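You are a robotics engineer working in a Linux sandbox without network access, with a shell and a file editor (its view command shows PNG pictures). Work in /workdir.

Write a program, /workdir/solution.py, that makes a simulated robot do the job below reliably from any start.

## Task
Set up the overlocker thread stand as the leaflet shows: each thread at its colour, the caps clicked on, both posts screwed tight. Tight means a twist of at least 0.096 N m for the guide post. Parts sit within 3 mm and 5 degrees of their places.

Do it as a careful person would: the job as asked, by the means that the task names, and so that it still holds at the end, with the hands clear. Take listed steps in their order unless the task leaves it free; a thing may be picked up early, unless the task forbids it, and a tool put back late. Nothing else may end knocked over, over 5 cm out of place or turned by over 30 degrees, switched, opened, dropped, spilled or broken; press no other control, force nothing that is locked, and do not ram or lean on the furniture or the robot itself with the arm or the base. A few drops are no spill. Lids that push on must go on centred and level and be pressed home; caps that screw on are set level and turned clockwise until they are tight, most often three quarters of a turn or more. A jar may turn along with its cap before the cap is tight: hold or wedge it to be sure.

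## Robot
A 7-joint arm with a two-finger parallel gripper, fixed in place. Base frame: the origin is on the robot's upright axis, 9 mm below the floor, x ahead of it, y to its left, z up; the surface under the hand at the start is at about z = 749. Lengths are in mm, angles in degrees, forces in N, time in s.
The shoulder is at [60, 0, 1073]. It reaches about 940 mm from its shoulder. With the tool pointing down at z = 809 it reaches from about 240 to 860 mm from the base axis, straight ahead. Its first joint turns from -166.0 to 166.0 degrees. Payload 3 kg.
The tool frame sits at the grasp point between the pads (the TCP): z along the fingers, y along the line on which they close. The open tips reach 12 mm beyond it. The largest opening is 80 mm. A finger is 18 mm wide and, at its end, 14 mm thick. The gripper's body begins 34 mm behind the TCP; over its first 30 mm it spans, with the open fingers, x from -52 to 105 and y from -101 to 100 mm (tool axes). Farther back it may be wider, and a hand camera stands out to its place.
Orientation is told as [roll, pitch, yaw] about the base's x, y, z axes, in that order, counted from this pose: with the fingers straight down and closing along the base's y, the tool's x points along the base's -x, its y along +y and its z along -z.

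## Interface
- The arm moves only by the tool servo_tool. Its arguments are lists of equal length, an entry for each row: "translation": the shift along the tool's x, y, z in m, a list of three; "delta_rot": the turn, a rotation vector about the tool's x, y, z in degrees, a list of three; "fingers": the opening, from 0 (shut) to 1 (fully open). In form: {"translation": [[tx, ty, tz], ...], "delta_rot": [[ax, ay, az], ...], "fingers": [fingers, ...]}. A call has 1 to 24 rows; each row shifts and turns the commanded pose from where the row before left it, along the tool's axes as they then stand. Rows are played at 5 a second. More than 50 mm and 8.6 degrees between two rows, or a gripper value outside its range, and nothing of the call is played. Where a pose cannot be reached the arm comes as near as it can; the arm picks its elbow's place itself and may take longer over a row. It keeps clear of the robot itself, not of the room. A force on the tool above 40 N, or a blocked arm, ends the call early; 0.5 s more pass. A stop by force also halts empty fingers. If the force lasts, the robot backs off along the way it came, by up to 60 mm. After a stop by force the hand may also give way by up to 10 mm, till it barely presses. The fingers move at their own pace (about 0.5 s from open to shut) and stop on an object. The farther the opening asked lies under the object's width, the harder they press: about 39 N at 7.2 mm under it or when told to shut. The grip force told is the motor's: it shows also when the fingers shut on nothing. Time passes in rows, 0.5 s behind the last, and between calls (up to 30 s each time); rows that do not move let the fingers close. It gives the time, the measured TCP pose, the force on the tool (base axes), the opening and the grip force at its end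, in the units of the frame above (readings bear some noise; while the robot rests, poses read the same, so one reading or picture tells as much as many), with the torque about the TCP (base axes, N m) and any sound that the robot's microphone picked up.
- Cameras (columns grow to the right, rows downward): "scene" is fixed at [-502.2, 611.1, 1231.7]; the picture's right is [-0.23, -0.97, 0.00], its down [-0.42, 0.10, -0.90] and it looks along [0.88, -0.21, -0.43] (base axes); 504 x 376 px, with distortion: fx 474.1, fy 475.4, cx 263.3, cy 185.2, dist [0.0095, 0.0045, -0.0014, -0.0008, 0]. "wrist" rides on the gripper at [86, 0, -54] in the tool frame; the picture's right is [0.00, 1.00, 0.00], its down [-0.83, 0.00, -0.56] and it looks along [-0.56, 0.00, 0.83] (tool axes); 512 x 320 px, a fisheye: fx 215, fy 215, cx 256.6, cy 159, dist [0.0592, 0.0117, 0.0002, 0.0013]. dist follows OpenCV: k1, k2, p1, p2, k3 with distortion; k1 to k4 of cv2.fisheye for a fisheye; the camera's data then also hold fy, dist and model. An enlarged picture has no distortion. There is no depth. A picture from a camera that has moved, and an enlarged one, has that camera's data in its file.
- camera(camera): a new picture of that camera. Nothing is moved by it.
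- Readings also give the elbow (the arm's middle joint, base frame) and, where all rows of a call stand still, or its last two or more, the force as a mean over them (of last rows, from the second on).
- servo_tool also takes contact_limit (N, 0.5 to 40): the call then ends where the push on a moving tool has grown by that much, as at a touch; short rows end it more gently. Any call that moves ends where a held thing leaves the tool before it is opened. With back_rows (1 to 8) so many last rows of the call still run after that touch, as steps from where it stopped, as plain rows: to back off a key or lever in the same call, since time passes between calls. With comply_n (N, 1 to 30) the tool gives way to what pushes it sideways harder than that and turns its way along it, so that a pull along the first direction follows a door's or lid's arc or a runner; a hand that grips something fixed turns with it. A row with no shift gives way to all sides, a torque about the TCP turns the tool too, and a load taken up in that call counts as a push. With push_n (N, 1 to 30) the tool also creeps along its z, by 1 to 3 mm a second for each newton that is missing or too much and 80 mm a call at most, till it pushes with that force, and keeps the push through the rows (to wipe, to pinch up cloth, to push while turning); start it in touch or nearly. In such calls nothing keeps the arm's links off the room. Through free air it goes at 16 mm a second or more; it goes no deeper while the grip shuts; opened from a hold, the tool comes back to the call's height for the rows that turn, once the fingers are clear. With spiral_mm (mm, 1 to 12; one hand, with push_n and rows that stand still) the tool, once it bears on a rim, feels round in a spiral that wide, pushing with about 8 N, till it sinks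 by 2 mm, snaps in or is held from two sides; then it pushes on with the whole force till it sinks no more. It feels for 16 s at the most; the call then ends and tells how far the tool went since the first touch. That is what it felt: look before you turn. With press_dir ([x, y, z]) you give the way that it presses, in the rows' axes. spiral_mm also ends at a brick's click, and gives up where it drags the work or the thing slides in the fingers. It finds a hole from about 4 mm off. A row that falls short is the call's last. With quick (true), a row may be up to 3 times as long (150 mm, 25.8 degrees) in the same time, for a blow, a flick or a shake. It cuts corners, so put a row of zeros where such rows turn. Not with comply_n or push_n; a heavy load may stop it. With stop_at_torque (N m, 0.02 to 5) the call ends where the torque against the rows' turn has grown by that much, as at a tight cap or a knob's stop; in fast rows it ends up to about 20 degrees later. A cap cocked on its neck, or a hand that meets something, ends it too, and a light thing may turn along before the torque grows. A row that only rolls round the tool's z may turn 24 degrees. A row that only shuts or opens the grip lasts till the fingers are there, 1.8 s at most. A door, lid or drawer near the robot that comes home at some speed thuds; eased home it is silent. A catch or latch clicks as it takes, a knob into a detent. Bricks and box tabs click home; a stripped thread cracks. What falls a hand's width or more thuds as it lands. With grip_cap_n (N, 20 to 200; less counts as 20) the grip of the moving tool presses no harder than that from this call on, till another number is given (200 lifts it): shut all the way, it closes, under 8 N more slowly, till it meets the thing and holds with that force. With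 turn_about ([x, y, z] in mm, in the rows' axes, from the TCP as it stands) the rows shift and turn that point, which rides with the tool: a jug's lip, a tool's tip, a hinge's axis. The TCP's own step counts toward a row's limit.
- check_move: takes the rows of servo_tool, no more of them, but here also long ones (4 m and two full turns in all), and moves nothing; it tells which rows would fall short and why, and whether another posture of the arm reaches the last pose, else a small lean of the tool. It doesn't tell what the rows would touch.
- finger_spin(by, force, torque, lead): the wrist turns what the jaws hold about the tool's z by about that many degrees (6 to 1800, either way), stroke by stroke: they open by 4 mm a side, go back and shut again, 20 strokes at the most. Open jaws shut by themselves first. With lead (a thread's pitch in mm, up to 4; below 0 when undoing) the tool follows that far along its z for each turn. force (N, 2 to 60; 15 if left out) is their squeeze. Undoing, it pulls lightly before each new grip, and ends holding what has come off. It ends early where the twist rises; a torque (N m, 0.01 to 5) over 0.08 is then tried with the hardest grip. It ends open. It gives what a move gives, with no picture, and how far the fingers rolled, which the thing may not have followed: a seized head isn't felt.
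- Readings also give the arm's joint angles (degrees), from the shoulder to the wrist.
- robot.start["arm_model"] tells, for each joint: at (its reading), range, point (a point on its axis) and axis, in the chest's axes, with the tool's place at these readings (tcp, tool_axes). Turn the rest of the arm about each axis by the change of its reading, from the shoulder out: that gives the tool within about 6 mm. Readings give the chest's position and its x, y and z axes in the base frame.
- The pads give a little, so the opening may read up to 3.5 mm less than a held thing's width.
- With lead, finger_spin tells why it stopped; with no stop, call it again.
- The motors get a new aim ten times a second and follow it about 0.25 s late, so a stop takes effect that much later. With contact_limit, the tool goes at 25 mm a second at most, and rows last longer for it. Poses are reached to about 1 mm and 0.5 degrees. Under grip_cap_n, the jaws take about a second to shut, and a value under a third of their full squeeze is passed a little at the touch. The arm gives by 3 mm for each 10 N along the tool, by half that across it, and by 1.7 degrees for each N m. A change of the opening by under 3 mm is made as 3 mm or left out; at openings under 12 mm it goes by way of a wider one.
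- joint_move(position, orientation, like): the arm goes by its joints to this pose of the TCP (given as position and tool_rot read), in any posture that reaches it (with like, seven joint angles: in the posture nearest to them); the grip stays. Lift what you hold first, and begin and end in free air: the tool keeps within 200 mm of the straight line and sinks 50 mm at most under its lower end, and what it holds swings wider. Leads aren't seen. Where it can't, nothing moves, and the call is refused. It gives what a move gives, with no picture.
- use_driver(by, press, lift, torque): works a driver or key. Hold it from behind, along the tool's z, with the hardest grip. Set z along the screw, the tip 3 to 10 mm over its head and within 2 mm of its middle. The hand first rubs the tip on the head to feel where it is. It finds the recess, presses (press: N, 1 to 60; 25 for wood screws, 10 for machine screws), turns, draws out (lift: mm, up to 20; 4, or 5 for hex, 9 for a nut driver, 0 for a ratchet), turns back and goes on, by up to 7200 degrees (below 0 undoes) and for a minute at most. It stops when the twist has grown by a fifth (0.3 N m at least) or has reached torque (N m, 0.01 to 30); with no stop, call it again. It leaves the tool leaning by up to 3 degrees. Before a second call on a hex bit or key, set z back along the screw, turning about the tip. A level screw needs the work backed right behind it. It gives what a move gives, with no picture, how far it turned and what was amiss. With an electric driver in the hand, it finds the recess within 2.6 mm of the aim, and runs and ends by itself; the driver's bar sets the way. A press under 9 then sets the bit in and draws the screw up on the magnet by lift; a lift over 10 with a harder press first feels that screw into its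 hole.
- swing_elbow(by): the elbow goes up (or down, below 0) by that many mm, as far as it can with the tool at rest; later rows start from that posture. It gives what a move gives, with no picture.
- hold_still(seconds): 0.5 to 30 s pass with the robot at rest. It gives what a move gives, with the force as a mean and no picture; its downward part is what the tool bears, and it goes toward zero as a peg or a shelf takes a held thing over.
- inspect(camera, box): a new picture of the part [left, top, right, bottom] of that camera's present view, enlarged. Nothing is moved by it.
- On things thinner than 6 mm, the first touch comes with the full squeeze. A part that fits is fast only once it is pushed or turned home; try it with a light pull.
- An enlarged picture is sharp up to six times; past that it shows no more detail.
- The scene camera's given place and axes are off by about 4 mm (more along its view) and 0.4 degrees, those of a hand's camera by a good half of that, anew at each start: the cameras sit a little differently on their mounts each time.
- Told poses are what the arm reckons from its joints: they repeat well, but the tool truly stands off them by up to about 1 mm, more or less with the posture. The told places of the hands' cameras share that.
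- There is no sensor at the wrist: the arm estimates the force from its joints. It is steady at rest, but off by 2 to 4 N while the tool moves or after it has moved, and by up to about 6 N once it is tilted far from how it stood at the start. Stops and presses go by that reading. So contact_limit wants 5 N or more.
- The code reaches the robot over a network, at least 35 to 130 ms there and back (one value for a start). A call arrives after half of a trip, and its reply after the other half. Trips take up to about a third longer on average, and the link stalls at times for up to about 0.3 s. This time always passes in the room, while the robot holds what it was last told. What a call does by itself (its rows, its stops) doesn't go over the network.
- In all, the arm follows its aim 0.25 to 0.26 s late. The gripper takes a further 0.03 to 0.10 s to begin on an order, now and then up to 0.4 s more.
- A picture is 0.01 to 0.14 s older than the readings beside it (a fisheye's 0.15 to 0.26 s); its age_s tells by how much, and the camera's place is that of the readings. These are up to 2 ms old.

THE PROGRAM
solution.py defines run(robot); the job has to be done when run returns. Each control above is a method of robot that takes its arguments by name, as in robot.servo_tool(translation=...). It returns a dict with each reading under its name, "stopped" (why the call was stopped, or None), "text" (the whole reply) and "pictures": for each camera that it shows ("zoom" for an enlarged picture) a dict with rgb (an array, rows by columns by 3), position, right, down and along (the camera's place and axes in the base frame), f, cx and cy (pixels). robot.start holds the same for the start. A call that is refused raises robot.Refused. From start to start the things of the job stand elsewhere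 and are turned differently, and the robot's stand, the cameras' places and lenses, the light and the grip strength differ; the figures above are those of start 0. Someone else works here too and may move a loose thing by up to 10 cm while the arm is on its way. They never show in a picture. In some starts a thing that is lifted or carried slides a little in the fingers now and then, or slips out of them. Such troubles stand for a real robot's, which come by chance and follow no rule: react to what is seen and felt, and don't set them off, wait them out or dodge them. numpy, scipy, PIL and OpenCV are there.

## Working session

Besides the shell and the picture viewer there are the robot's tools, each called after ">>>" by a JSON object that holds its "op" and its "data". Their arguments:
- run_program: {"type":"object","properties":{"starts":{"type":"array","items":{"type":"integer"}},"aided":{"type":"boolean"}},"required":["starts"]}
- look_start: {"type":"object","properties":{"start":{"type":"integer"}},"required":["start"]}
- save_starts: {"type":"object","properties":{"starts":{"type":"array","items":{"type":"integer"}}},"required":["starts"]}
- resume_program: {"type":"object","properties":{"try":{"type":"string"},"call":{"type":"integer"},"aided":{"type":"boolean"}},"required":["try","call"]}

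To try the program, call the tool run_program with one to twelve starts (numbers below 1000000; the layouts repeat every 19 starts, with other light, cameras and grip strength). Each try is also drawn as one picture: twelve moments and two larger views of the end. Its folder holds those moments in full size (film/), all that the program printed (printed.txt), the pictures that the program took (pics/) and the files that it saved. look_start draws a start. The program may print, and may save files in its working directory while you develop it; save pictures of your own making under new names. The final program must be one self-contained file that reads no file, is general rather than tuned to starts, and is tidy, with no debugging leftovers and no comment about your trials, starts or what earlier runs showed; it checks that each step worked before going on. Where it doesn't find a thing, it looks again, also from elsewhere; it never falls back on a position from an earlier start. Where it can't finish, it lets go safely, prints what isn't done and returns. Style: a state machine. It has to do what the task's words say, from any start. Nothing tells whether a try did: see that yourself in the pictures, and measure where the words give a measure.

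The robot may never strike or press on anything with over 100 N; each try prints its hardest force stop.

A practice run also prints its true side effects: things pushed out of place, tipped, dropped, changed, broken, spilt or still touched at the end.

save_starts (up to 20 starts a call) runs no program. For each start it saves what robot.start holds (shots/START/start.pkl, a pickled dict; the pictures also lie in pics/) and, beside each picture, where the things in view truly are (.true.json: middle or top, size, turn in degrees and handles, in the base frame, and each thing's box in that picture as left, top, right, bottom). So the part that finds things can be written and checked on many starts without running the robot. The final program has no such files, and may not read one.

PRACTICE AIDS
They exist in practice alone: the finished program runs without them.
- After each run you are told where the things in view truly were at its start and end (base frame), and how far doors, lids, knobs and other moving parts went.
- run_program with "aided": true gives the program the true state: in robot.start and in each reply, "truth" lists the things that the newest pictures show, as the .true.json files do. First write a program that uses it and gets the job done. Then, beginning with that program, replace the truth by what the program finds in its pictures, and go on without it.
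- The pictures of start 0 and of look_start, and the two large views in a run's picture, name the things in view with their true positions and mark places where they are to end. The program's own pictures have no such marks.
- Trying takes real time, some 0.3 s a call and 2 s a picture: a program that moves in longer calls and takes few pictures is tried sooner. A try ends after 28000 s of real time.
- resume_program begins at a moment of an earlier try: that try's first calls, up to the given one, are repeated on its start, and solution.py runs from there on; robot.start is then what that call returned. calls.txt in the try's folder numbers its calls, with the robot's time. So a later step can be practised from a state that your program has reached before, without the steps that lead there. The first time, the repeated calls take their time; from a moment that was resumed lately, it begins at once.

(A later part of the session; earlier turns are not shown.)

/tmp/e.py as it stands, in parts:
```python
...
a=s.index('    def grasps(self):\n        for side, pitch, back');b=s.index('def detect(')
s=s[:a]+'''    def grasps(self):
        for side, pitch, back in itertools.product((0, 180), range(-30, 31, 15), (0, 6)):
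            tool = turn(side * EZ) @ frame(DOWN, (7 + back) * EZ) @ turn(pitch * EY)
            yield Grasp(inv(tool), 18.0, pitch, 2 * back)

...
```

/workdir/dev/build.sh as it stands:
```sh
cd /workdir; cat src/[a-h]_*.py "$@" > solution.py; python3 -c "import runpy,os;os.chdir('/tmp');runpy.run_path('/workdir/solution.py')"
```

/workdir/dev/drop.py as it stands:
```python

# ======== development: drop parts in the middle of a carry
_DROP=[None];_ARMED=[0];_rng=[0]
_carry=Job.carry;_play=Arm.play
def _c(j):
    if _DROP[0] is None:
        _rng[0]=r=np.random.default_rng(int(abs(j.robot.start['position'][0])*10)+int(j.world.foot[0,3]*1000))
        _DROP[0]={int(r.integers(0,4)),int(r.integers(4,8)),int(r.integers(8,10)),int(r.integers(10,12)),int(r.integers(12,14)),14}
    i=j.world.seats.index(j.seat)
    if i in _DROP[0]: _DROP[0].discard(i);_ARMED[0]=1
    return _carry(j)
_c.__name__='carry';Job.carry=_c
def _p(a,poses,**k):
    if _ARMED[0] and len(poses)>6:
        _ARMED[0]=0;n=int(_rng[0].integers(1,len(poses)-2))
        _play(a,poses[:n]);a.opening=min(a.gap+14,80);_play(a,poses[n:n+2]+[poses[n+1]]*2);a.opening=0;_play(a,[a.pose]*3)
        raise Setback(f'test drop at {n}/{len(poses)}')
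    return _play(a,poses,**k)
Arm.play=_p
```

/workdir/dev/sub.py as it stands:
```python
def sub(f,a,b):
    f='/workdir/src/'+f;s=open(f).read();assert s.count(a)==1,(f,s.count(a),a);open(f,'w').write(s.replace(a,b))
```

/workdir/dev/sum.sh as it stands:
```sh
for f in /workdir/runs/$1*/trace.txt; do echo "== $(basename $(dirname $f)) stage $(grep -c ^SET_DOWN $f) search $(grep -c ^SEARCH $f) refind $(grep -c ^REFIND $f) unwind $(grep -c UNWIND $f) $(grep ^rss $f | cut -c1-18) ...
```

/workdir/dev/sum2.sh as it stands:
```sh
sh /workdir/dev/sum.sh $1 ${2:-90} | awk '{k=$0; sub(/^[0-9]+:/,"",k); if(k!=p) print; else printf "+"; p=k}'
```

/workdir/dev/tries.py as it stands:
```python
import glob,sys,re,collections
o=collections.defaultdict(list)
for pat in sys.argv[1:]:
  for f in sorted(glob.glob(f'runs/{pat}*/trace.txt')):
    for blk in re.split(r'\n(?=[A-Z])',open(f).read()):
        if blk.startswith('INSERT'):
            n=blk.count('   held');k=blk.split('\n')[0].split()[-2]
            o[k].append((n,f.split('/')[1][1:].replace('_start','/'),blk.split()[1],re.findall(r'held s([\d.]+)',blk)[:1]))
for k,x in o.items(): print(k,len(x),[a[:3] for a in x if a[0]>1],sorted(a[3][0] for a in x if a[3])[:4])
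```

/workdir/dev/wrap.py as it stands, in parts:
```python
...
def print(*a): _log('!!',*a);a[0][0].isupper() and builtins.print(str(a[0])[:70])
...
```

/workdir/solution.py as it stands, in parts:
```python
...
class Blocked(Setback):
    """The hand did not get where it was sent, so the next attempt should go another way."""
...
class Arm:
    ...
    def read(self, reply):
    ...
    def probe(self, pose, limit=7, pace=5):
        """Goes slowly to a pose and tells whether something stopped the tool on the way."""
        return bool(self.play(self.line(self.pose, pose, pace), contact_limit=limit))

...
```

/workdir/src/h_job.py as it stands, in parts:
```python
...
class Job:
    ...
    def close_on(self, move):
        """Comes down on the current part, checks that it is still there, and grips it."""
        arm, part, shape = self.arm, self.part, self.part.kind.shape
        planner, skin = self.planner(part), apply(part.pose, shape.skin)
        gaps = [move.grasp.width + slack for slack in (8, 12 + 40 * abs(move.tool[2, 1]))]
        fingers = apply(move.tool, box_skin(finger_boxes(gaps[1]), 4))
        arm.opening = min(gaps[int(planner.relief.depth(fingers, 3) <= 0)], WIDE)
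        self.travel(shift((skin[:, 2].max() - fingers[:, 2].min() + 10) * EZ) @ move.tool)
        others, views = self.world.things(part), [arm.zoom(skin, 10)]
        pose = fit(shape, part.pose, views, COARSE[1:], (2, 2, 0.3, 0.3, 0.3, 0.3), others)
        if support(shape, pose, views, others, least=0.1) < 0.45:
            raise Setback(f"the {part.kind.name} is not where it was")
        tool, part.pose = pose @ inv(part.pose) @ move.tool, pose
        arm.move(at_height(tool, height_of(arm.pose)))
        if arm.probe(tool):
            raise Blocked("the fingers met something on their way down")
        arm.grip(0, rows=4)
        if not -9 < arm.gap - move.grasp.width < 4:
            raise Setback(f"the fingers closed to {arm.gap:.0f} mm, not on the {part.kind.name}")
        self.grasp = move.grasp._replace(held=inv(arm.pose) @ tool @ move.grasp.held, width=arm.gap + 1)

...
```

>>> {"op": "resume_program", "data": {"try": "026_start109", "call": 165}}

```text
start 109: the program ran to its end; ended at 539 s after 118 calls; force stops 0; side effects: none; picture: runs/028_start109/film.png
truly, at the start (base frame, mm): thread stand foot middle [663.0, 240.0, 813.0], turned -80.0 degrees; grey centring cone middle [674.0, 6.0, 772.0], turned -171.0 degrees; overlocker cone middle [572.0, 559.0, 802.0], turned -75.0 degrees; grey centring cone middle [659.0, -101.0, 772.0], turned 118.0 degrees; overlocker cone middle [515.0, 425.0, 802.0], turned -53.0 degrees; grey centring cone middle [747.0, -152.0, 772.0], turned 82.0 degrees; overlocker cone middle [626.0, 434.0, 802.0], turned 65.0 degrees; grey centring cone middle [653.0, -198.0, 769.0], turned -25.0 degrees; overlocker cone middle [539.0, 629.0, 802.0], turned -96.0 degrees; thread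 guide bar middle [551.0, -85.0, 768.0], turned -75.0 degrees; white spindle cap middle [458.0, 631.0, 762.0], turned 77.0 degrees; white spindle cap middle [394.0, 573.0, 764.0], turned 113.0 degrees; white spindle cap middle [457.0, 489.0, 764.0], turned -75.0 degrees; white spindle cap middle [407.0, 397.0, 764.0], turned 73.0 degrees; guide post middle [720.0, 11.0, 850.0], turned -75.0 degrees; guide post middle [745.0, -86.0, 850.0], turned -75.0 degrees
truly, at the end (base frame, mm): thread stand foot middle [663.0, 240.0, 813.0], turned -80.0 degrees; grey centring cone middle [674.0, 6.0, 772.0], turned -171.0 degrees; overlocker cone middle [572.0, 559.0, 802.0], turned -75.0 degrees; grey centring cone middle [449.0, 270.0, 766.0], turned -107.0 degrees; overlocker cone middle [515.0, 425.0, 802.0], turned -53.0 degrees; grey centring cone middle [747.0, -152.0, 772.0], turned 82.0 degrees; overlocker cone middle [626.0, 434.0, 802.0], turned 65.0 degrees; grey centring cone middle [641.0, 337.0, 784.0], turned 179.0 degrees; overlocker cone middle [539.0, 629.0, 802.0], turned -96.0 degrees; thread guide bar middle [551.0, -85.0, 768.0], turned -75.0 degrees; white spindle cap middle [458.0, 631.0, 762.0], turned 77.0 degrees; white spindle cap middle [394.0, 573.0, 764.0], turned 113.0 degrees; white spindle cap middle [457.0, 489.0, 764.0], turned -75.0 degrees; white spindle cap middle [407.0, 397.0, 764.0], turned 73.0 degrees; guide post middle [720.0, 11.0, 850.0], turned -75.0 degrees; guide post middle [745.0, -86.0, 850.0], turned -75.0 degrees
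Not done: centring cone, centring cone, centring cone, yellow thread,
```

```bash
cd /workdir && sh dev/sum2.sh 028; sh dev/build.sh dev/wrap.py; sed -n 236,250p runs/026_start104/trace.txt | cut -c1-150; grep -n -A6 "LOSE" runs/026_start112/trace.txt runs/026_start102/trace.txt | cut -c15-150 | head -40
```

```text
== 028_start109 stage 2 search 0 refind 0 unwind 0 
   rise cap s0.92 0.2 [ 0.2 -0.3  0.2] t0.2
CHOOSE c483 t751 r832 cap 9 
LOOK c483 t751 r832 cap 10 
PICK c491 t763 r841 cap 10 
   grasp [576.6 542.5 748.6] t0.2 cost 0 pitch 0 w 27.8 (array([ 0. , -0.2,  0. ]), np.float64(6.627643345827721))
   probe True left [ 0.6 -0.   9. ] F [1.5 0.8 2.8]
!! pick: the fingers met something on their way down
RECOVER c496 t771 r848 cap 10 
CHOOSE c499 t778 r853 cap 10 
LOOK c499 t778 r854 cap 10 
   elbow [24.7 35.7 26.5] [32.4 33.9 17.8] 1.1s 0.6
PICK c508 t789 r863 cap 10 
   grasp [479.  511.2 748.5] t0.5 cost 0 pitch 0 w 27.8 (array([ 0.5, -0. ,  0. ]), np.float64(85.1472617627316))
   probe False left [0.1 0.3 0.7] F [0.7 0.7 3.5]
   gap 26.6 [ 0.1  0.5 15.7]
102/trace.txt:91:   LOSE guide post [714.9 164.6 771.2] t0.2 [74.4 82.6 81.2 73. ]
102/trace.txt-92-CHOOSE c229 t365 r438 guide post  
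102/trace.txt-93-SEARCH c229 t365 r438 guide post  ['guide post']
102/trace.txt-94-   foot s0.68 [-0.4  1.5  0.5] 0.19
102/trace.txt-95-   detect guide post True ['0.80 [714.8 164.4 740.3] t0.1']
102/trace.txt-96-CHOOSE c238 t379 r501 guide post  
102/trace.txt-97-LOOK c238 t379 r501 centring cone 3 

102/trace.txt:153:   LOSE cap [208.  570.  740.2] t4.0 [90.3 51.  71.1 49.3]
102/trace.txt-154-   detect cap True ['0.60 [212.1 565.  738.4] t15.2']
102/trace.txt-155-PICK c372 t638 r699 green thread 5 
102/trace.txt-156-   grasp [327.4 425.5 740.7] t0.1 cost 0 pitch 0 w 44.7 (array([0.1, 0. , 0. ]), np.float64(110.13797603674891))
102/trace.txt-157-   probe False left [-0.2  0.5  0.1] F [ 0.4 -0.2  1.4]
102/trace.txt-158-   gap 43.9 [ 0.8  0.6 77.7]
102/trace.txt-159-CARRY c380 t663 r716 green thread 5 

102/trace.txt:227:   LOSE cap [224.1 524.9 740.9] t17.1 [88.8 88.8 89.1 49.6]
102/trace.txt-228-   detect cap True []
102/trace.txt-229-CHOOSE c510 t864 r910 blue thread 7 
102/trace.txt-230-SEARCH c510 t864 r910 blue thread 7 ['cap']
102/trace.txt-231-   foot s0.00 [0. 0. 0.] -0.00
102/trace.txt-232-   detect cap True ['0.81 [219.5 521.9 740.9] t2.4']
102/trace.txt-233-CHOOSE c519 t889 r933 blue thread 7 
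```

>>> {"op": "run_program", "data": {"starts": [114,115,116,117,118,119,120]}}

```text
start 114: the program ran to its end; ended at 1350 s after 722 calls; force stops 0; side effects: none; picture: runs/029_start114/film.png
truly, at the start (base frame, mm): thread stand foot middle [347.0, 439.0, 797.0], turned 59.0 degrees; grey centring cone middle [591.0, 183.0, 756.0], turned -163.0 degrees; overlocker cone middle [148.0, 758.0, 786.0], turned -178.0 degrees; grey centring cone middle [604.0, 339.0, 753.0], turned -129.0 degrees; overlocker cone middle [230.0, 703.0, 786.0], turned 110.0 degrees; grey centring cone middle [694.0, 81.0, 756.0], turned -68.0 degrees; overlocker cone middle [272.0, 623.0, 786.0], turned -41.0 degrees; grey centring cone middle [536.0, 305.0, 750.0], turned 41.0 degrees; overlocker cone middle [136.0, 611.0, 786.0], turned 135.0 degrees; thread guide bar middle [565.0, 107.0, 752.0], turned -43.0 degrees; white spindle cap middle [25.0, 614.0, 748.0], turned 125.0 degrees; white spindle cap middle [72.0, 540.0, 748.0], turned 34.0 degrees; white spindle cap middle [110.0, 499.0, 748.0], turned -176.0 degrees; white spindle cap middle [215.0, 546.0, 748.0], turned -12.0 degrees; guide post middle [658.0, 277.0, 834.0], turned -43.0 degrees; guide post middle [731.0, 208.0, 834.0], turned -43.0 degrees
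truly, at the end (base frame, mm): thread stand foot middle [346.0, 439.0, 797.0], turned 59.0 degrees; overlocker cone middle [300.0, 350.0, 798.0], turned 66.0 degrees; overlocker cone middle [334.0, 407.0, 798.0], turned 114.0 degrees; overlocker cone middle [368.0, 465.0, 798.0], turned -46.0 degrees; overlocker cone middle [402.0, 521.0, 798.0], turned 120.0 degrees; thread guide bar middle [328.0, 450.0, 936.0], turned 59.0 degrees; white spindle cap middle [300.0, 352.0, 856.0], turned 127.0 degrees; white spindle cap middle [368.0, 465.0, 856.0], turned 160.0 degrees; white spindle cap middle [401.0, 522.0, 856.0], turned 91.0 degrees; white spindle cap middle [334.0, 408.0, 856.0], turned -141.0 degrees; guide post middle [341.0, 519.0, 846.0], turned -77.0 degrees; guide post middle [273.0, 406.0, 846.0], turned -91.0 degrees; leaflet middle [585.0, 660.0, 865.0], turned -43.0 degrees
The thread stand is set up.

start 115: the program ran to its end; ended at 1485 s after 795 calls; force stops 1, the hardest at 40 N; side effects: none; picture: runs/029_start115/film.png
truly, at the start (base frame, mm): thread stand foot middle [346.0, 393.0, 804.0], turned 92.0 degrees; grey centring cone middle [582.0, 199.0, 763.0], turned -49.0 degrees; overlocker cone middle [150.0, 689.0, 792.0], turned -40.0 degrees; grey centring cone middle [682.0, 306.0, 763.0], turned -156.0 degrees; overlocker cone middle [134.0, 592.0, 792.0], turned -40.0 degrees; grey centring cone middle [663.0, 165.0, 763.0], turned -21.0 degrees; overlocker cone middle [225.0, 574.0, 792.0], turned -154.0 degrees; grey centring cone middle [719.0, 221.0, 763.0], turned -133.0 degrees; overlocker cone middle [-11.0, 731.0, 762.0], turned 28.0 degrees; thread guide bar middle [533.0, 149.0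, 758.0], turned -42.0 degrees; white spindle cap middle [-47.0, 540.0, 748.0], turned -117.0 degrees; white spindle cap middle [54.0, 584.0, 754.0], turned 133.0 degrees; white spindle cap middle [123.0, 499.0, 754.0], turned -1.0 degrees; white spindle cap middle [100.0, 421.0, 748.0], turned -77.0 degrees; guide post middle [622.0, 322.0, 841.0], turned -42.0 degrees; guide post middle [696.0, 255.0, 841.0], turned -42.0 degrees
truly, at the end (base frame, mm): thread stand foot middle [345.0, 393.0, 804.0], turned 92.0 degrees; overlocker cone middle [354.0, 293.0, 804.0], turned 168.0 degrees; overlocker cone middle [351.0, 360.0, 804.0], turned -27.0 degrees; overlocker cone middle [348.0, 425.0, 804.0], turned 42.0 degrees; overlocker cone middle [346.0, 492.0, 804.0], turned -141.0 degrees; thread guide bar middle [323.0, 392.0, 942.0], turned 92.0 degrees; white spindle cap middle [349.0, 426.0, 863.0], turned 158.0 degrees; white spindle cap middle [354.0, 294.0, 863.0], turned 137.0 degrees; white spindle cap middle [351.0, 360.0, 863.0], turned -51.0 degrees; white spindle cap middle [347.0, 492.0, 863.0], turned 42.0 degrees; guide post middle [301.0, 325.0, 853.0], turned -145.0 degrees; guide post middle [297.0, 457.0, 853.0], turned -155.0 degrees
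The thread stand is set up.

start 116: the program ran to its end; ended at 1375 s after 761 calls; force stops 0; side effects: none; picture: runs/029_start116/film.png
truly, at the start (base frame, mm): thread stand foot middle [506.0, 432.0, 803.0], turned 53.0 degrees; grey centring cone middle [742.0, 330.0, 762.0], turned -102.0 degrees; overlocker cone middle [415.0, 775.0, 791.0], turned 89.0 degrees; grey centring cone middle [697.0, 219.0, 762.0], turned 34.0 degrees; overlocker cone middle [383.0, 626.0, 791.0], turned 50.0 degrees; grey centring cone middle [646.0, 262.0, 762.0], turned 42.0 degrees; overlocker cone middle [336.0, 706.0, 791.0], turned 42.0 degrees; grey centring cone middle [765.0, 220.0, 762.0], turned -153.0 degrees; overlocker cone middle [250.0, 832.0, 761.0], turned 37.0 degrees; thread guide bar middle [619.0, 132.0, 757.0], turned -56.0 degrees; white spindle cap middle [264.0, 689.0, 753.0], turned 38.0 degrees; white spindle cap middle [252.0, 625.0, 753.0], turned 34.0 degrees; white spindle cap middle [287.0, 599.0, 753.0], turned -57.0 degrees; white spindle cap middle [319.0, 520.0, 753.0], turned -2.0 degrees; guide post middle [745.0, 279.0, 840.0], turned -56.0 degrees; guide post middle [802.0, 197.0, 840.0], turned -56.0 degrees
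truly, at the end (base frame, mm): thread stand foot middle [505.0, 432.0, 803.0], turned 53.0 degrees; overlocker cone middle [450.0, 348.0, 803.0], turned 118.0 degrees; overlocker cone middle [490.0, 403.0, 803.0], turned 178.0 degrees; overlocker cone middle [529.0, 457.0, 803.0], turned 154.0 degrees; overlocker cone middle [568.0, 508.0, 803.0], turned 63.0 degrees; thread guide bar middle [488.0, 445.0, 941.0], turned 53.0 degrees; white spindle cap middle [568.0, 508.0, 862.0], turned 77.0 degrees; white spindle cap middle [529.0, 455.0, 862.0], turned -27.0 degrees; white spindle cap middle [450.0, 349.0, 862.0], turned -124.0 degrees; white spindle cap middle [489.0, 402.0, 862.0], turned 137.0 degrees; guide post middle [429.0, 406.0, 852.0], turned 108.0 degrees; guide post middle [507.0, 512.0, 852.0], turned -178.0 degrees; parts board middle [703.0, 190.0, 749.0], turned -55.0 degrees; leaflet middle [727.0, 688.0, 870.0], turned -60.0 degrees
The thread stand is set up.

start 117: the program ran to its end; ended at 1539 s after 813 calls; force stops 0; side effects: none; picture: runs/029_start117/film.png
truly, at the start (base frame, mm): thread stand foot middle [479.0, 330.0, 812.0], turned 53.0 degrees; grey centring cone middle [631.0, 255.0, 771.0], turned 115.0 degrees; overlocker cone middle [211.0, 783.0, 772.0], turned 32.0 degrees; grey centring cone middle [661.0, 181.0, 771.0], turned -108.0 degrees; overlocker cone middle [313.0, 529.0, 801.0], turned 28.0 degrees; grey centring cone middle [812.0, 105.0, 768.0], turned 20.0 degrees; overlocker cone middle [359.0, 643.0, 801.0], turned 33.0 degrees; grey centring cone middle [740.0, 224.0, 771.0], turned 88.0 degrees; overlocker cone middle [145.0, 716.0, 771.0], turned 48.0 degrees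; thread guide bar middle [597.0, 67.0, 767.0], turned -42.0 degrees; white spindle cap middle [69.0, 590.0, 757.0], turned 26.0 degrees; white spindle cap middle [251.0, 605.0, 763.0], turned -96.0 degrees; white spindle cap middle [273.0, 448.0, 763.0], turned -65.0 degrees; white spindle cap middle [334.0, 459.0, 762.0], turned 121.0 degrees; guide post middle [684.0, 240.0, 849.0], turned -42.0 degrees; guide post middle [759.0, 174.0, 849.0], turned -42.0 degrees
truly, at the end (base frame, mm): thread stand foot middle [479.0, 331.0, 812.0], turned 53.0 degrees; overlocker cone middle [424.0, 249.0, 813.0], turned 83.0 degrees; overlocker cone middle [463.0, 301.0, 813.0], turned 6.0 degrees; overlocker cone middle [503.0, 353.0, 813.0], turned 51.0 degrees; overlocker cone middle [542.0, 407.0, 813.0], turned 84.0 degrees; thread guide bar middle [461.0, 344.0, 951.0], turned 53.0 degrees; white spindle cap middle [463.0, 301.0, 871.0], turned 75.0 degrees; white spindle cap middle [424.0, 249.0, 871.0], turned 18.0 degrees; white spindle cap middle [503.0, 354.0, 871.0], turned 168.0 degrees; white spindle cap middle [543.0, 407.0, 871.0], turned 172.0 degrees; guide post middle [403.0, 306.0, 862.0], turned -80.0 degrees; guide post middle [482.0, 411.0, 862.0], turned 67.0 degrees; leaflet middle [704.0, 563.0, 880.0], turned -48.0 degrees; parts board middle [283.0, 581.0, 756.0], turned -47.0 degrees
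The thread stand is set up.

start 118: the program ran to its end; ended at 1375 s after 742 calls; force stops 0; side effects: none; picture: runs/029_start118/film.png
truly, at the start (base frame, mm): thread stand foot middle [400.0, 393.0, 795.0], turned 17.0 degrees; grey centring cone middle [547.0, 324.0, 752.0], turned -54.0 degrees; overlocker cone middle [236.0, 729.0, 784.0], turned 139.0 degrees; grey centring cone middle [595.0, 154.0, 754.0], turned -172.0 degrees; overlocker cone middle [287.0, 572.0, 784.0], turned -175.0 degrees; grey centring cone middle [713.0, 151.0, 754.0], turned 21.0 degrees; overlocker cone middle [324.0, 676.0, 784.0], turned 134.0 degrees; grey centring cone middle [612.0, 350.0, 754.0], turned -64.0 degrees; overlocker cone middle [58.0, 717.0, 754.0], turned -128.0 degrees; thread guide bar middle [521.0, 124.0, 750.0], turned -48.0 degrees; white spindle cap middle [70.0, 629.0, 743.0], turned 149.0 degrees; white spindle cap middle [130.0, 567.0, 746.0], turned -133.0 degrees; white spindle cap middle [237.0, 630.0, 746.0], turned 49.0 degrees; white spindle cap middle [204.0, 520.0, 746.0], turned -122.0 degrees; guide post middle [628.0, 286.0, 832.0], turned -48.0 degrees; guide post middle [694.0, 211.0, 832.0], turned -48.0 degrees
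truly, at the end (base frame, mm): thread stand foot middle [400.0, 394.0, 795.0], turned 17.0 degrees; overlocker cone middle [307.0, 362.0, 796.0], turned -101.0 degrees; overlocker cone middle [370.0, 379.0, 796.0], turned -126.0 degrees; overlocker cone middle [433.0, 397.0, 796.0], turned 61.0 degrees; overlocker cone middle [496.0, 417.0, 796.0], turned -52.0 degrees; thread guide bar middle [394.0, 415.0, 934.0], turned 17.0 degrees; white spindle cap middle [433.0, 398.0, 854.0], turned 116.0 degrees; white spindle cap middle [496.0, 417.0, 854.0], turned 170.0 degrees; white spindle cap middle [306.0, 361.0, 855.0], turned -127.0 degrees; white spindle cap middle [370.0, 379.0, 854.0], turned -136.0 degrees; guide post middle [450.0, 457.0, 844.0], turned 80.0 degrees; guide post middle [323.0, 419.0, 844.0], turned -154.0 degrees; leaflet middle [632.0, 621.0, 863.0], turned -49.0 degrees; parts board middle [598.0, 192.0, 741.0], turned -48.0 degrees
The thread stand is set up.

start 119: the program ran to its end; ended at 1481 s after 802 calls; force stops 0; side effects: none; picture: runs/029_start119/film.png
truly, at the start (base frame, mm): thread stand foot middle [480.0, 293.0, 809.0], turned 9.0 degrees; grey centring cone middle [722.0, 117.0, 768.0], turned 169.0 degrees; overlocker cone middle [356.0, 425.0, 797.0], turned -118.0 degrees; grey centring cone middle [726.0, -23.0, 768.0], turned 168.0 degrees; overlocker cone middle [333.0, 501.0, 797.0], turned -59.0 degrees; grey centring cone middle [642.0, 198.0, 768.0], turned 28.0 degrees; overlocker cone middle [128.0, 623.0, 767.0], turned 38.0 degrees; grey centring cone middle [774.0, 11.0, 768.0], turned -175.0 degrees; overlocker cone middle [280.0, 709.0, 768.0], turned 26.0 degrees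; thread guide bar middle [541.0, 6.0, 763.0], turned -60.0 degrees; white spindle cap middle [255.0, 552.0, 759.0], turned -155.0 degrees; white spindle cap middle [208.0, 497.0, 759.0], turned -149.0 degrees; white spindle cap middle [249.0, 431.0, 759.0], turned -162.0 degrees; white spindle cap middle [293.0, 402.0, 759.0], turned -59.0 degrees; guide post middle [679.0, 142.0, 846.0], turned -60.0 degrees; guide post middle [728.0, 55.0, 846.0], turned -60.0 degrees
truly, at the end (base frame, mm): thread stand foot middle [480.0, 294.0, 809.0], turned 9.0 degrees; overlocker cone middle [384.0, 273.0, 809.0], turned 137.0 degrees; overlocker cone middle [450.0, 283.0, 809.0], turned -146.0 degrees; overlocker cone middle [514.0, 293.0, 809.0], turned -18.0 degrees; overlocker cone middle [579.0, 305.0, 809.0], turned 129.0 degrees; thread guide bar middle [476.0, 316.0, 947.0], turned 9.0 degrees; white spindle cap middle [448.0, 283.0, 868.0], turned 76.0 degrees; white spindle cap middle [383.0, 273.0, 868.0], turned -121.0 degrees; white spindle cap middle [579.0, 305.0, 868.0], turned 131.0 degrees; white spindle cap middle [513.0, 294.0, 868.0], turned 109.0 degrees; guide post middle [538.0, 350.0, 858.0], turned 135.0 degrees; guide post middle [407.0, 328.0, 858.0], turned -170.0 degrees; parts board middle [337.0, 529.0, 753.0], turned -59.0 degrees
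The thread stand is set up.

start 120: the program ran to its end; ended at 1384 s after 730 calls; force stops 0; side effects: none; picture: runs/029_start120/film.png
truly, at the start (base frame, mm): thread stand foot middle [645.0, -99.0, 804.0], turned 142.0 degrees; grey centring cone middle [641.0, -561.0, 760.0], turned 48.0 degrees; overlocker cone middle [876.0, 323.0, 762.0], turned 146.0 degrees; grey centring cone middle [679.0, -325.0, 763.0], turned 160.0 degrees; overlocker cone middle [669.0, 135.0, 792.0], turned 166.0 degrees; grey centring cone middle [601.0, -279.0, 759.0], turned 35.0 degrees; overlocker cone middle [734.0, 68.0, 792.0], turned -82.0 degrees; grey centring cone middle [588.0, -343.0, 763.0], turned 106.0 degrees; overlocker cone middle [815.0, 144.0, 792.0], turned -89.0 degrees; thread guide bar middle [503.0, -399.0, 758.0], turned -101.0 degrees; white spindle cap middle [759.0, 239.0, 754.0], turned 178.0 degrees; white spindle cap middle [638.0, 229.0, 754.0], turned -107.0 degrees; white spindle cap middle [621.0, 173.0, 754.0], turned -107.0 degrees; white spindle cap middle [586.0, 120.0, 754.0], turned -94.0 degrees; guide post middle [696.0, -386.0, 841.0], turned -101.0 degrees; guide post middle [677.0, -484.0, 841.0], turned -101.0 degrees
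truly, at the end (base frame, mm): thread stand foot middle [645.0, -99.0, 804.0], turned 142.0 degrees; overlocker cone middle [728.0, -157.0, 804.0], turned -85.0 degrees; overlocker cone middle [675.0, -116.0, 804.0], turned -45.0 degrees; overlocker cone middle [624.0, -76.0, 804.0], turned -129.0 degrees; overlocker cone middle [571.0, -34.0, 804.0], turned 5.0 degrees; thread guide bar middle [632.0, -116.0, 942.0], turned 141.0 degrees; white spindle cap middle [674.0, -116.0, 863.0], turned 97.0 degrees; white spindle cap middle [623.0, -75.0, 863.0], turned -50.0 degrees; white spindle cap middle [571.0, -34.0, 863.0], turned 105.0 degrees; white spindle cap middle [726.0, -157.0, 863.0], turned 164.0 degrees; guide post middle [669.0, -176.0, 853.0], turned 6.0 degrees; guide post middle [565.0, -94.0, 853.0], turned 53.0 degrees; leaflet middle [986.0, -140.0, 871.0], turned -118.0 degrees; parts board middle [603.0, -418.0, 750.0], turned -101.0 degrees
The thread stand is set up.
```

```bash
cd /workdir && sh dev/sum2.sh 029; grep -n -B8 -A5 "STOP" runs/029_start115/trace.txt | cut -c1-170; python3 dev/tries.py 026 029 | tail -20
```

```text
== 029_start114 stage 0 search 0 refind 0 unwind 1 rss 305 cpu 148.35
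240:!! pick: the fingers met something on their way down
== 029_start115 stage 1 search 0 refind 0 unwind 0 rss 304 cpu 160.56
184:!! pick: the fingers met something on their way down
++265:   STOP stopped in row 7: the force on the tool passed its limit at 40 N (the readings
267:!! pick: the fingers met something on their way down
== 029_start116 stage 2 search 0 refind 0 unwind 0 rss 293 cpu 143.58
== 029_start117 stage 4 search 0 refind 0 unwind 0 rss 299 cpu 166.06
== 029_start118 stage 1 search 0 refind 0 unwind 0 rss 298 cpu 144.29
189:!! pick: the fingers met something on their way down
== 029_start119 stage 3 search 0 refind 0 unwind 0 rss 291 cpu 152.53
276:!! pick: the fingers met something on their way down
== 029_start120 stage 1 search 0 refind 0 unwind 0 rss 300 cpu 138.72
257-   grasp [-46.2 540.4 739. ] t0.6 cost 0 pitch 0 w 27.8 (array([ 0.5, -0.1,  0. ]), np.float64(91.61672728437503))
258-   probe True left [-0.2 -0.2  7. ] F [ 0.2 -3.6  4.2]
259-!! pick: the fingers met something on their way down
260-RECOVER c539 t896 r870 cap 10 
261-CHOOSE c542 t903 r873 cap 10 
262-LOOK c542 t903 r874 cap 10 
263-PICK c550 t914 r882 cap 10 
264-   grasp [100.7 421.4 739. ] t0.1 cost 9 pitch 0 w 27.8 (array([-0. , -0.1,  0. ]), np.float64(178.25323788269594))
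265:   STOP stopped in row 7: the force on the tool passed its limit at 40 N (the readings are from after the stop); the commanded pose is now the measured one [ 0.3  0.3
266-   probe True left [ 0.4 -0.7  7.1] F [ 0.3  0.3 -0.8]
267-!! pick: the fingers met something on their way down
268-RECOVER c555 t921 r887 cap 10 
269-CHOOSE c558 t928 r890 cap 10 
270-LOOK c558 t928 r891 cap 10 
cone 52 [(8, '26/111', 'c115'), (8, '26/111', 'c153'), (6, '26/111', 'c191'), (3, '26/111', 'c253')] ['0.86', '0.87', '0.88', '0.90']
thread 48 [] ['0.81', '0.84', '0.84', '0.85']
cap 48 [(2, '26/102', 'c579'), (2, '26/111', 'c701'), (2, '29/116', 'c604')] ['0.82', '0.84', '0.86', '0.87']
post 24 [(2, '29/114', 'c618'), (2, '29/115', 'c727')] ['0.69', '0.82', '0.82', '0.83']
bar 12 [] ['0.79', '0.80', '0.80', '0.81']
```

```bash
cd /workdir && python3 - <<'E'
exec(open('dev/sub.py').read())
sub('h_job.py','''        if arm.probe(tool):
            raise Blocked("the fingers met''','''        if arm.probe(tool, pace=2.5):
            raise Blocked("the fingers met''')
E
sh dev/build.sh; cp solution.py dev/clean_029.py; sh dev/build.sh dev/wrap.py dev/drop.py
```

```text
(no output)
```

>>> {"op": "run_program", "data": {"starts": [122,124,125,127,129,132,133], "aided": true}}

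```text
start 122: the program ran to its end; ended at 1953 s after 994 calls; force stops 0; side effects: none; picture: runs/030_start122/film.png
truly, at the start (base frame, mm): thread stand foot middle [510.0, 401.0, 813.0], turned 37.0 degrees; grey centring cone middle [749.0, 241.0, 772.0], turned -77.0 degrees; overlocker cone middle [397.0, 812.0, 802.0], turned 68.0 degrees; grey centring cone middle [699.0, 330.0, 772.0], turned 46.0 degrees; overlocker cone middle [381.0, 642.0, 802.0], turned -155.0 degrees; grey centring cone middle [813.0, 163.0, 772.0], turned -92.0 degrees; overlocker cone middle [548.0, 602.0, 772.0], turned -139.0 degrees; grey centring cone middle [634.0, 309.0, 771.0], turned 27.0 degrees; overlocker cone middle [290.0, 709.0, 802.0], turned 121.0 degrees; thread guide bar middle [630.0, 133.0, 768.0], turned -48.0 degrees; white spindle cap middle [214.0, 758.0, 763.0], turned 142.0 degrees; white spindle cap middle [167.0, 646.0, 758.0], turned 34.0 degrees; white spindle cap middle [286.0, 620.0, 764.0], turned -54.0 degrees; white spindle cap middle [349.0, 540.0, 761.0], turned -25.0 degrees; guide post middle [735.0, 296.0, 850.0], turned -48.0 degrees; guide post middle [802.0, 222.0, 850.0], turned -48.0 degrees
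truly, at the end (base frame, mm): thread stand foot middle [509.0, 401.0, 813.0], turned 38.0 degrees; overlocker cone middle [433.0, 336.0, 814.0], turned -56.0 degrees; overlocker cone middle [484.0, 377.0, 814.0], turned 129.0 degrees; overlocker cone middle [538.0, 418.0, 814.0], turned 67.0 degrees; overlocker cone middle [590.0, 457.0, 814.0], turned 101.0 degrees; thread guide bar middle [495.0, 418.0, 952.0], turned 38.0 degrees; white spindle cap middle [486.0, 377.0, 872.0], turned 114.0 degrees; white spindle cap middle [590.0, 458.0, 872.0], turned 169.0 degrees; white spindle cap middle [538.0, 418.0, 872.0], turned -172.0 degrees; white spindle cap middle [433.0, 337.0, 872.0], turned 139.0 degrees; guide post middle [428.0, 397.0, 862.0], turned 167.0 degrees; guide post middle [533.0, 478.0, 862.0], turned 35.0 degrees; parts board middle [341.0, 696.0, 757.0], turned -54.0 degrees
The thread stand is set up.

start 124: the program ran to its end; ended at 2642 s after 1493 calls; force stops 0; side effects: none; picture: runs/030_start124/film.png
truly, at the start (base frame, mm): thread stand foot middle [527.0, 288.0, 804.0], turned 28.0 degrees; grey centring cone middle [721.0, 104.0, 763.0], turned -67.0 degrees; overlocker cone middle [574.0, 568.0, 793.0], turned -79.0 degrees; grey centring cone middle [607.0, -72.0, 763.0], turned 74.0 degrees; overlocker cone middle [540.0, 720.0, 763.0], turned 22.0 degrees; grey centring cone middle [698.0, -109.0, 763.0], turned -7.0 degrees; overlocker cone middle [594.0, 470.0, 793.0], turned -79.0 degrees; grey centring cone middle [665.0, 90.0, 763.0], turned 22.0 degrees; overlocker cone middle [480.0, 724.0, 763.0], turned -173.0 degrees; thread guide bar middle [523.0, -47.0, 759.0], turned -81.0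 degrees; white spindle cap middle [367.0, 586.0, 755.0], turned 110.0 degrees; white spindle cap middle [395.0, 526.0, 755.0], turned -100.0 degrees; white spindle cap middle [435.0, 486.0, 755.0], turned -87.0 degrees; white spindle cap middle [499.0, 458.0, 755.0], turned -137.0 degrees; guide post middle [699.0, 33.0, 841.0], turned -81.0 degrees; guide post middle [716.0, -66.0, 841.0], turned -81.0 degrees
truly, at the end (base frame, mm): thread stand foot middle [527.0, 288.0, 804.0], turned 28.0 degrees; overlocker cone middle [443.0, 236.0, 805.0], turned 9.0 degrees; overlocker cone middle [500.0, 269.0, 805.0], turned -8.0 degrees; overlocker cone middle [559.0, 298.0, 805.0], turned 119.0 degrees; overlocker cone middle [617.0, 332.0, 805.0], turned -146.0 degrees; thread guide bar middle [523.0, -47.0, 759.0], turned -81.0 degrees; white spindle cap middle [660.0, 196.0, 749.0], turned 71.0 degrees; white spindle cap middle [442.0, 236.0, 863.0], turned -82.0 degrees; white spindle cap middle [500.0, 268.0, 863.0], turned 48.0 degrees; white spindle cap middle [558.0, 299.0, 863.0], turned 53.0 degrees; guide post middle [699.0, 33.0, 841.0], turned -81.0 degrees; guide post middle [716.0, -66.0, 841.0], turned -81.0 degrees; leaflet middle [876.0, 293.0, 872.0], turned -66.0 degrees; parts board middle [624.0, -31.0, 750.0], turned -81.0 degrees
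Stopping: too many attempts failed.
Not done: cap, guide post, guide post, guide bar

start 125: the program ran to its end; ended at 1956 s after 958 calls; force stops 0; side effects: none; picture: runs/030_start125/film.png
truly, at the start (base frame, mm): thread stand foot middle [328.0, 488.0, 799.0], turned 72.0 degrees; grey centring cone middle [467.0, 394.0, 757.0], turned 132.0 degrees; overlocker cone middle [90.0, 570.0, 788.0], turned -128.0 degrees; grey centring cone middle [512.0, 442.0, 756.0], turned -159.0 degrees; overlocker cone middle [191.0, 593.0, 788.0], turned 143.0 degrees; grey centring cone middle [537.0, 292.0, 758.0], turned -73.0 degrees; overlocker cone middle [254.0, 669.0, 788.0], turned 34.0 degrees; grey centring cone middle [633.0, 194.0, 756.0], turned 132.0 degrees; overlocker cone middle [50.0, 758.0, 788.0], turned 119.0 degrees; thread guide bar middle [465.0, 218.0, 754.0], turned -47.0 degrees; white spindle cap middle [-17.0, 712.0, 748.0], turned 117.0 degrees; white spindle cap middle [26.0, 607.0, 750.0], turned -39.0 degrees; white spindle cap middle [4.0, 540.0, 744.0], turned 120.0 degrees; white spindle cap middle [150.0, 647.0, 750.0], turned -136.0 degrees; guide post middle [568.0, 382.0, 836.0], turned -47.0 degrees; guide post middle [637.0, 309.0, 836.0], turned -47.0 degrees
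truly, at the end (base frame, mm): thread stand foot middle [327.0, 489.0, 799.0], turned 72.0 degrees; overlocker cone middle [301.0, 394.0, 800.0], turned -153.0 degrees; overlocker cone middle [323.0, 456.0, 800.0], turned -69.0 degrees; overlocker cone middle [343.0, 519.0, 800.0], turned -137.0 degrees; overlocker cone middle [365.0, 581.0, 800.0], turned 174.0 degrees; thread guide bar middle [307.0, 495.0, 938.0], turned 72.0 degrees; white spindle cap middle [363.0, 581.0, 858.0], turned -127.0 degrees; white spindle cap middle [322.0, 456.0, 858.0], turned 121.0 degrees; white spindle cap middle [301.0, 393.0, 858.0], turned -4.0 degrees; white spindle cap middle [343.0, 518.0, 858.0], turned -176.0 degrees; guide post middle [305.0, 566.0, 849.0], turned 127.0 degrees; guide post middle [263.0, 440.0, 849.0], turned -8.0 degrees; leaflet middle [499.0, 741.0, 867.0], turned -33.0 degrees; parts board middle [540.0, 287.0, 745.0], turned -47.0 degrees
The thread stand is set up.

start 127: the program ran to its end; ended at 6412 s after 3151 calls; force stops 0; side effects: none; picture: runs/030_start127/film.png
truly, at the start (base frame, mm): thread stand foot middle [308.0, 515.0, 805.0], turned 78.0 degrees; grey centring cone middle [466.0, 384.0, 764.0], turned -45.0 degrees; overlocker cone middle [-5.0, 837.0, 794.0], turned 167.0 degrees; grey centring cone middle [610.0, 361.0, 764.0], turned -41.0 degrees; overlocker cone middle [72.0, 672.0, 794.0], turned 177.0 degrees; grey centring cone middle [547.0, 421.0, 764.0], turned -94.0 degrees; overlocker cone middle [72.0, 783.0, 794.0], turned -147.0 degrees; grey centring cone middle [692.0, 407.0, 761.0], turned -106.0 degrees; overlocker cone middle [-52.0, 730.0, 794.0], turned -27.0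 degrees; thread guide bar middle [466.0, 300.0, 760.0], turned -32.0 degrees; white spindle cap middle [-96.0, 675.0, 756.0], turned -23.0 degrees; white spindle cap middle [-47.0, 632.0, 756.0], turned -27.0 degrees; white spindle cap middle [4.0, 695.0, 756.0], turned -128.0 degrees; white spindle cap middle [130.0, 630.0, 753.0], turned 54.0 degrees; guide post middle [522.0, 486.0, 842.0], turned -32.0 degrees; guide post middle [607.0, 433.0, 842.0], turned -32.0 degrees
truly, at the end (base frame, mm): thread stand foot middle [307.0, 515.0, 805.0], turned 78.0 degrees; overlocker cone middle [292.0, 417.0, 806.0], turned -170.0 degrees; overlocker cone middle [306.0, 483.0, 806.0], turned -122.0 degrees; overlocker cone middle [320.0, 546.0, 806.0], turned -131.0 degrees; overlocker cone middle [334.0, 611.0, 806.0], turned 39.0 degrees; thread guide bar middle [357.0, 445.0, 814.0], turned 24.0 degrees; white spindle cap middle [333.0, 611.0, 864.0], turned 57.0 degrees; white spindle cap middle [291.0, 417.0, 864.0], turned 33.0 degrees; white spindle cap middle [319.0, 546.0, 864.0], turned -15.0 degrees; white spindle cap middle [305.0, 482.0, 864.0], turned -63.0 degrees; guide post middle [276.0, 589.0, 854.0], turned 147.0 degrees; guide post middle [248.0, 460.0, 854.0], turned 168.0 degrees
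Stopping: too many attempts failed.
Not done: guide bar

start 129: the program ran to its end; ended at 2136 s after 1049 calls; force stops 0; side effects: none; picture: runs/030_start129/film.png
truly, at the start (base frame, mm): thread stand foot middle [487.0, 503.0, 798.0], turned -53.0 degrees; grey centring cone middle [841.0, 259.0, 755.0], turned -13.0 degrees; overlocker cone middle [291.0, 566.0, 786.0], turned 48.0 degrees; grey centring cone middle [635.0, 366.0, 757.0], turned -151.0 degrees; overlocker cone middle [241.0, 623.0, 786.0], turned -39.0 degrees; grey centring cone middle [739.0, 282.0, 757.0], turned 109.0 degrees; overlocker cone middle [333.0, 658.0, 786.0], turned -39.0 degrees; grey centring cone middle [799.0, 193.0, 754.0], turned -36.0 degrees; overlocker cone middle [48.0, 729.0, 757.0], turned -131.0 degrees; thread guide bar middle [622.0, 191.0, 752.0], turned -39.0 degrees; white spindle cap middle [96.0, 678.0, 747.0], turned 136.0 degrees; white spindle cap middle [199.0, 673.0, 748.0], turned -15.0 degrees; white spindle cap middle [184.0, 521.0, 748.0], turned 178.0 degrees; white spindle cap middle [238.0, 516.0, 748.0], turned -39.0 degrees; guide post middle [701.0, 368.0, 835.0], turned -39.0 degrees; guide post middle [779.0, 306.0, 835.0], turned -39.0 degrees
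truly, at the end (base frame, mm): thread stand foot middle [487.0, 503.0, 798.0], turned -53.0 degrees; overlocker cone middle [424.0, 580.0, 798.0], turned -51.0 degrees; overlocker cone middle [463.0, 525.0, 798.0], turned 74.0 degrees; overlocker cone middle [504.0, 473.0, 798.0], turned 102.0 degrees; overlocker cone middle [542.0, 421.0, 798.0], turned -167.0 degrees; thread guide bar middle [531.0, 494.0, 784.0], turned -52.0 degrees; white spindle cap middle [424.0, 579.0, 857.0], turned -128.0 degrees; white spindle cap middle [503.0, 473.0, 857.0], turned 73.0 degrees; white spindle cap middle [464.0, 526.0, 857.0], turned 115.0 degrees; white spindle cap middle [543.0, 421.0, 857.0], turned -116.0 degrees; guide post middle [564.0, 478.0, 847.0], turned -158.0 degrees; guide post middle [485.0, 583.0, 847.0], turned -74.0 degrees; parts board middle [226.0, 643.0, 742.0], turned -39.0 degrees; yellow t-shirt middle [117.0, 1008.0, 765.0], its own corners (two of the hem, then the upper outer ends) [[163.0, 1072.0, 734.0], [124.0, 1011.0, 734.0], [9.0, 1031.0, 734.0], [211.0, 1002.0, 734.0]], the middle of its top edge [47.0, 957.0, 738.0], 20% lying open; folded blue t-shirt middle [-137.0, 883.0, 764.0], turned -38.0 degrees; folded blue t-shirt middle [-134.0, 893.0, 743.0], turned -40.0 degrees
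Stopping: the guide bar is nowhere to be seen.
Not done: guide bar

start 132: the program ran to its end; ended at 1826 s after 936 calls; force stops 0; side effects: none; picture: runs/030_start132/film.png
truly, at the start (base frame, mm): thread stand foot middle [560.0, 206.0, 799.0], turned -78.0 degrees; grey centring cone middle [631.0, -25.0, 758.0], turned -159.0 degrees; overlocker cone middle [543.0, 624.0, 788.0], turned 44.0 degrees; grey centring cone middle [587.0, 33.0, 756.0], turned 160.0 degrees; overlocker cone middle [461.0, 486.0, 788.0], turned -73.0 degrees; grey centring cone middle [699.0, 23.0, 758.0], turned -97.0 degrees; overlocker cone middle [557.0, 463.0, 788.0], turned -73.0 degrees; grey centring cone middle [582.0, -232.0, 756.0], turned 105.0 degrees; overlocker cone middle [432.0, 582.0, 788.0], turned -73.0 degrees; thread guide bar middle [490.0, -105.0, 754.0], turned -86.0 degrees; white spindle cap middle [371.0, 571.0, 750.0], turned 46.0 degrees; white spindle cap middle [365.0, 511.0, 750.0], turned -73.0 degrees; white spindle cap middle [381.0, 455.0, 750.0], turned -73.0 degrees; white spindle cap middle [387.0, 374.0, 750.0], turned 74.0 degrees; guide post middle [673.0, -41.0, 836.0], turned -86.0 degrees; guide post middle [681.0, -141.0, 836.0], turned -86.0 degrees
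truly, at the end (base frame, mm): thread stand foot middle [561.0, 206.0, 799.0], turned -79.0 degrees; overlocker cone middle [536.0, 302.0, 800.0], turned 151.0 degrees; overlocker cone middle [549.0, 236.0, 800.0], turned -81.0 degrees; overlocker cone middle [562.0, 173.0, 800.0], turned 25.0 degrees; overlocker cone middle [575.0, 109.0, 800.0], turned 165.0 degrees; thread guide bar middle [583.0, 210.0, 938.0], turned -79.0 degrees; white spindle cap middle [562.0, 173.0, 858.0], turned -164.0 degrees; white spindle cap middle [549.0, 237.0, 858.0], turned -106.0 degrees; white spindle cap middle [536.0, 302.0, 858.0], turned -44.0 degrees; white spindle cap middle [576.0, 108.0, 858.0], turned 143.0 degrees; guide post middle [619.0, 150.0, 849.0], turned 92.0 degrees; guide post middle [593.0, 280.0, 849.0], turned 159.0 degrees; leaflet middle [813.0, 283.0, 867.0], turned -74.0 degrees
The thread stand is set up.

start 133: the program ran to its end; ended at 1806 s after 934 calls; force stops 0; side effects: none; picture: runs/030_start133/film.png
truly, at the start (base frame, mm): thread stand foot middle [347.0, 439.0, 805.0], turned 59.0 degrees; grey centring cone middle [590.0, 183.0, 764.0], turned -163.0 degrees; overlocker cone middle [147.0, 758.0, 793.0], turned -178.0 degrees; grey centring cone middle [604.0, 339.0, 761.0], turned -129.0 degrees; overlocker cone middle [230.0, 703.0, 794.0], turned 110.0 degrees; grey centring cone middle [694.0, 81.0, 764.0], turned -68.0 degrees; overlocker cone middle [271.0, 623.0, 793.0], turned -41.0 degrees; grey centring cone middle [536.0, 305.0, 758.0], turned 41.0 degrees; overlocker cone middle [136.0, 611.0, 793.0], turned 135.0 degrees; thread guide bar middle [565.0, 107.0, 759.0], turned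 -43.0 degrees; white spindle cap middle [25.0, 614.0, 755.0], turned 125.0 degrees; white spindle cap middle [72.0, 540.0, 755.0], turned 34.0 degrees; white spindle cap middle [110.0, 499.0, 755.0], turned -176.0 degrees; white spindle cap middle [215.0, 546.0, 755.0], turned -12.0 degrees; guide post middle [658.0, 277.0, 842.0], turned -43.0 degrees; guide post middle [731.0, 208.0, 842.0], turned -43.0 degrees
truly, at the end (base frame, mm): thread stand foot middle [346.0, 439.0, 805.0], turned 59.0 degrees; overlocker cone middle [299.0, 351.0, 805.0], turned 114.0 degrees; overlocker cone middle [333.0, 407.0, 805.0], turned -49.0 degrees; overlocker cone middle [366.0, 465.0, 805.0], turned -114.0 degrees; overlocker cone middle [401.0, 521.0, 805.0], turned -151.0 degrees; thread guide bar middle [328.0, 451.0, 944.0], turned 59.0 degrees; white spindle cap middle [401.0, 522.0, 864.0], turned 136.0 degrees; white spindle cap middle [333.0, 408.0, 864.0], turned -30.0 degrees; white spindle cap middle [367.0, 465.0, 864.0], turned -171.0 degrees; white spindle cap middle [300.0, 352.0, 864.0], turned -101.0 degrees; guide post middle [273.0, 406.0, 854.0], turned -167.0 degrees; guide post middle [340.0, 520.0, 854.0], turned 11.0 degrees; parts board middle [166.0, 610.0, 749.0], turned -41.0 degrees; leaflet middle [585.0, 660.0, 873.0], turned -43.0 degrees
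The thread stand is set up.
```

```bash
cd /workdir && sh dev/sum2.sh 030 | grep -v "test drop" | cut -c1-100 | head -50; grep -v "^CHOOSE\|^RECOVER\|elbow" runs/030_start124/trace.txt | tail -22 | cut -c1-150;  python3 - <<'E'
import cv2,numpy as np
ims=[cv2.imread(f'/workdir/runs/030_start{s}/film.png')[600:] for s in (124,127,129)]
print([i.shape for i in ims])
cv2.imwrite('/tmp/a.png',cv2.resize(np.vstack(ims),None,fx=0.7,fy=0.7,interpolation=cv2.INTER_AREA))
E
```

```text
== 030_start122 stage 1 search 6 refind 0 unwind 0 rss 294 cpu 513.37
456:!! pick: the fingers met something on their way down
== 030_start124 stage 28 search 4 refind 0 unwind 0 rss 301 cpu 459.32
245:!! pick: the fingers met something on their way down
392:!! pick: the fingers met something on their way down
+436:!! insert: the cap does not find its pin
== 030_start125 stage 1 search 8 refind 0 unwind 0 rss 302 cpu 424.80
== 030_start127 stage 1 search 37 refind 0 unwind 31 rss 295 cpu 2787.2
332:!! look: the arm fell short
540:!! search: the arm fell short
+++++++++++++++++++++++++++++== 030_start129 stage 1 search 7 refind 0 unwind 0 rss 298 cpu 614.61
221:!! pick: the fingers met something on their way down
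== 030_start132 stage 0 search 6 refind 0 unwind 1 rss 292 cpu 288.58
348:!! verify: the arm fell short
== 030_start133 stage 1 search 6 refind 0 unwind 1 rss 297 cpu 349.35
   grasp [659.8 196.8 758.4] t179.6 cost 0 pitch 180 w 27.8 (array([ 0.4, -0.1,  0. ]), np.float64(81.32581985821653))
   probe False left [ 0.2 -0.   0. ] F [-1.9  0.8 -0.7]
   gap 26.2 [-0.   0.2 -3.8]
SET_DOWN c1457 t2577 r2694 cap  
   held s0.93 moved 0.6 [ 0.1 -0.2 -4.2] [-0.2  0.1 57.3] 26.2
   held s0.88 moved 0.3 [ 0.4 -0.1 -4.1] [-0.1  0.1 57.3] 26.2
   probe True left [ 0.2 -0.3  3.9] F [-2.8 -1.1  0.2]
   nudge [0.  0.  0.5] 754.8 [-2.7 -1.2 -0.3] 
LOOK c1467 t2593 r2715 cap 11 
PICK c1475 t2603 r2723 cap 11 
   grasp [660.  195.9 758.6] t179.7 cost 0 pitch 180 w 27.8 (array([ 0.2, -0.1,  0. ]), np.float64(61.438974616466965))
   probe False left [ 0.1 -0.6  0.4] F [-3.  -0.9 -0.4]
   gap 27.2 [-0.6  0.2 -3.5]
SET_DOWN c1482 t2620 r2737 cap  
   held s0.91 moved 0.6 [-0.5 -0.4 -3.7] [ 0.   0.1 57.3] 27.2
   held s0.93 moved 0.3 [-0.5 -0.1 -3.6] [ 0.   0.1 57.3] 27.2
   probe True left [ 0.2 -0.1  3.9] F [-1.   1.6 -0.4]
   nudge [0.  0.  0.5] 755.2 [-1.2  1.6 -0.6] 
!! Stopping: too many attempts failed.
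LEAVE c1492 t2637 r2756 cap  
!! Not done: cap, guide post, guide post, guide bar
rss 301 cpu 459.321620861
[(400, 1280, 3), (400, 1280, 3), (400, 1280, 3)]
```

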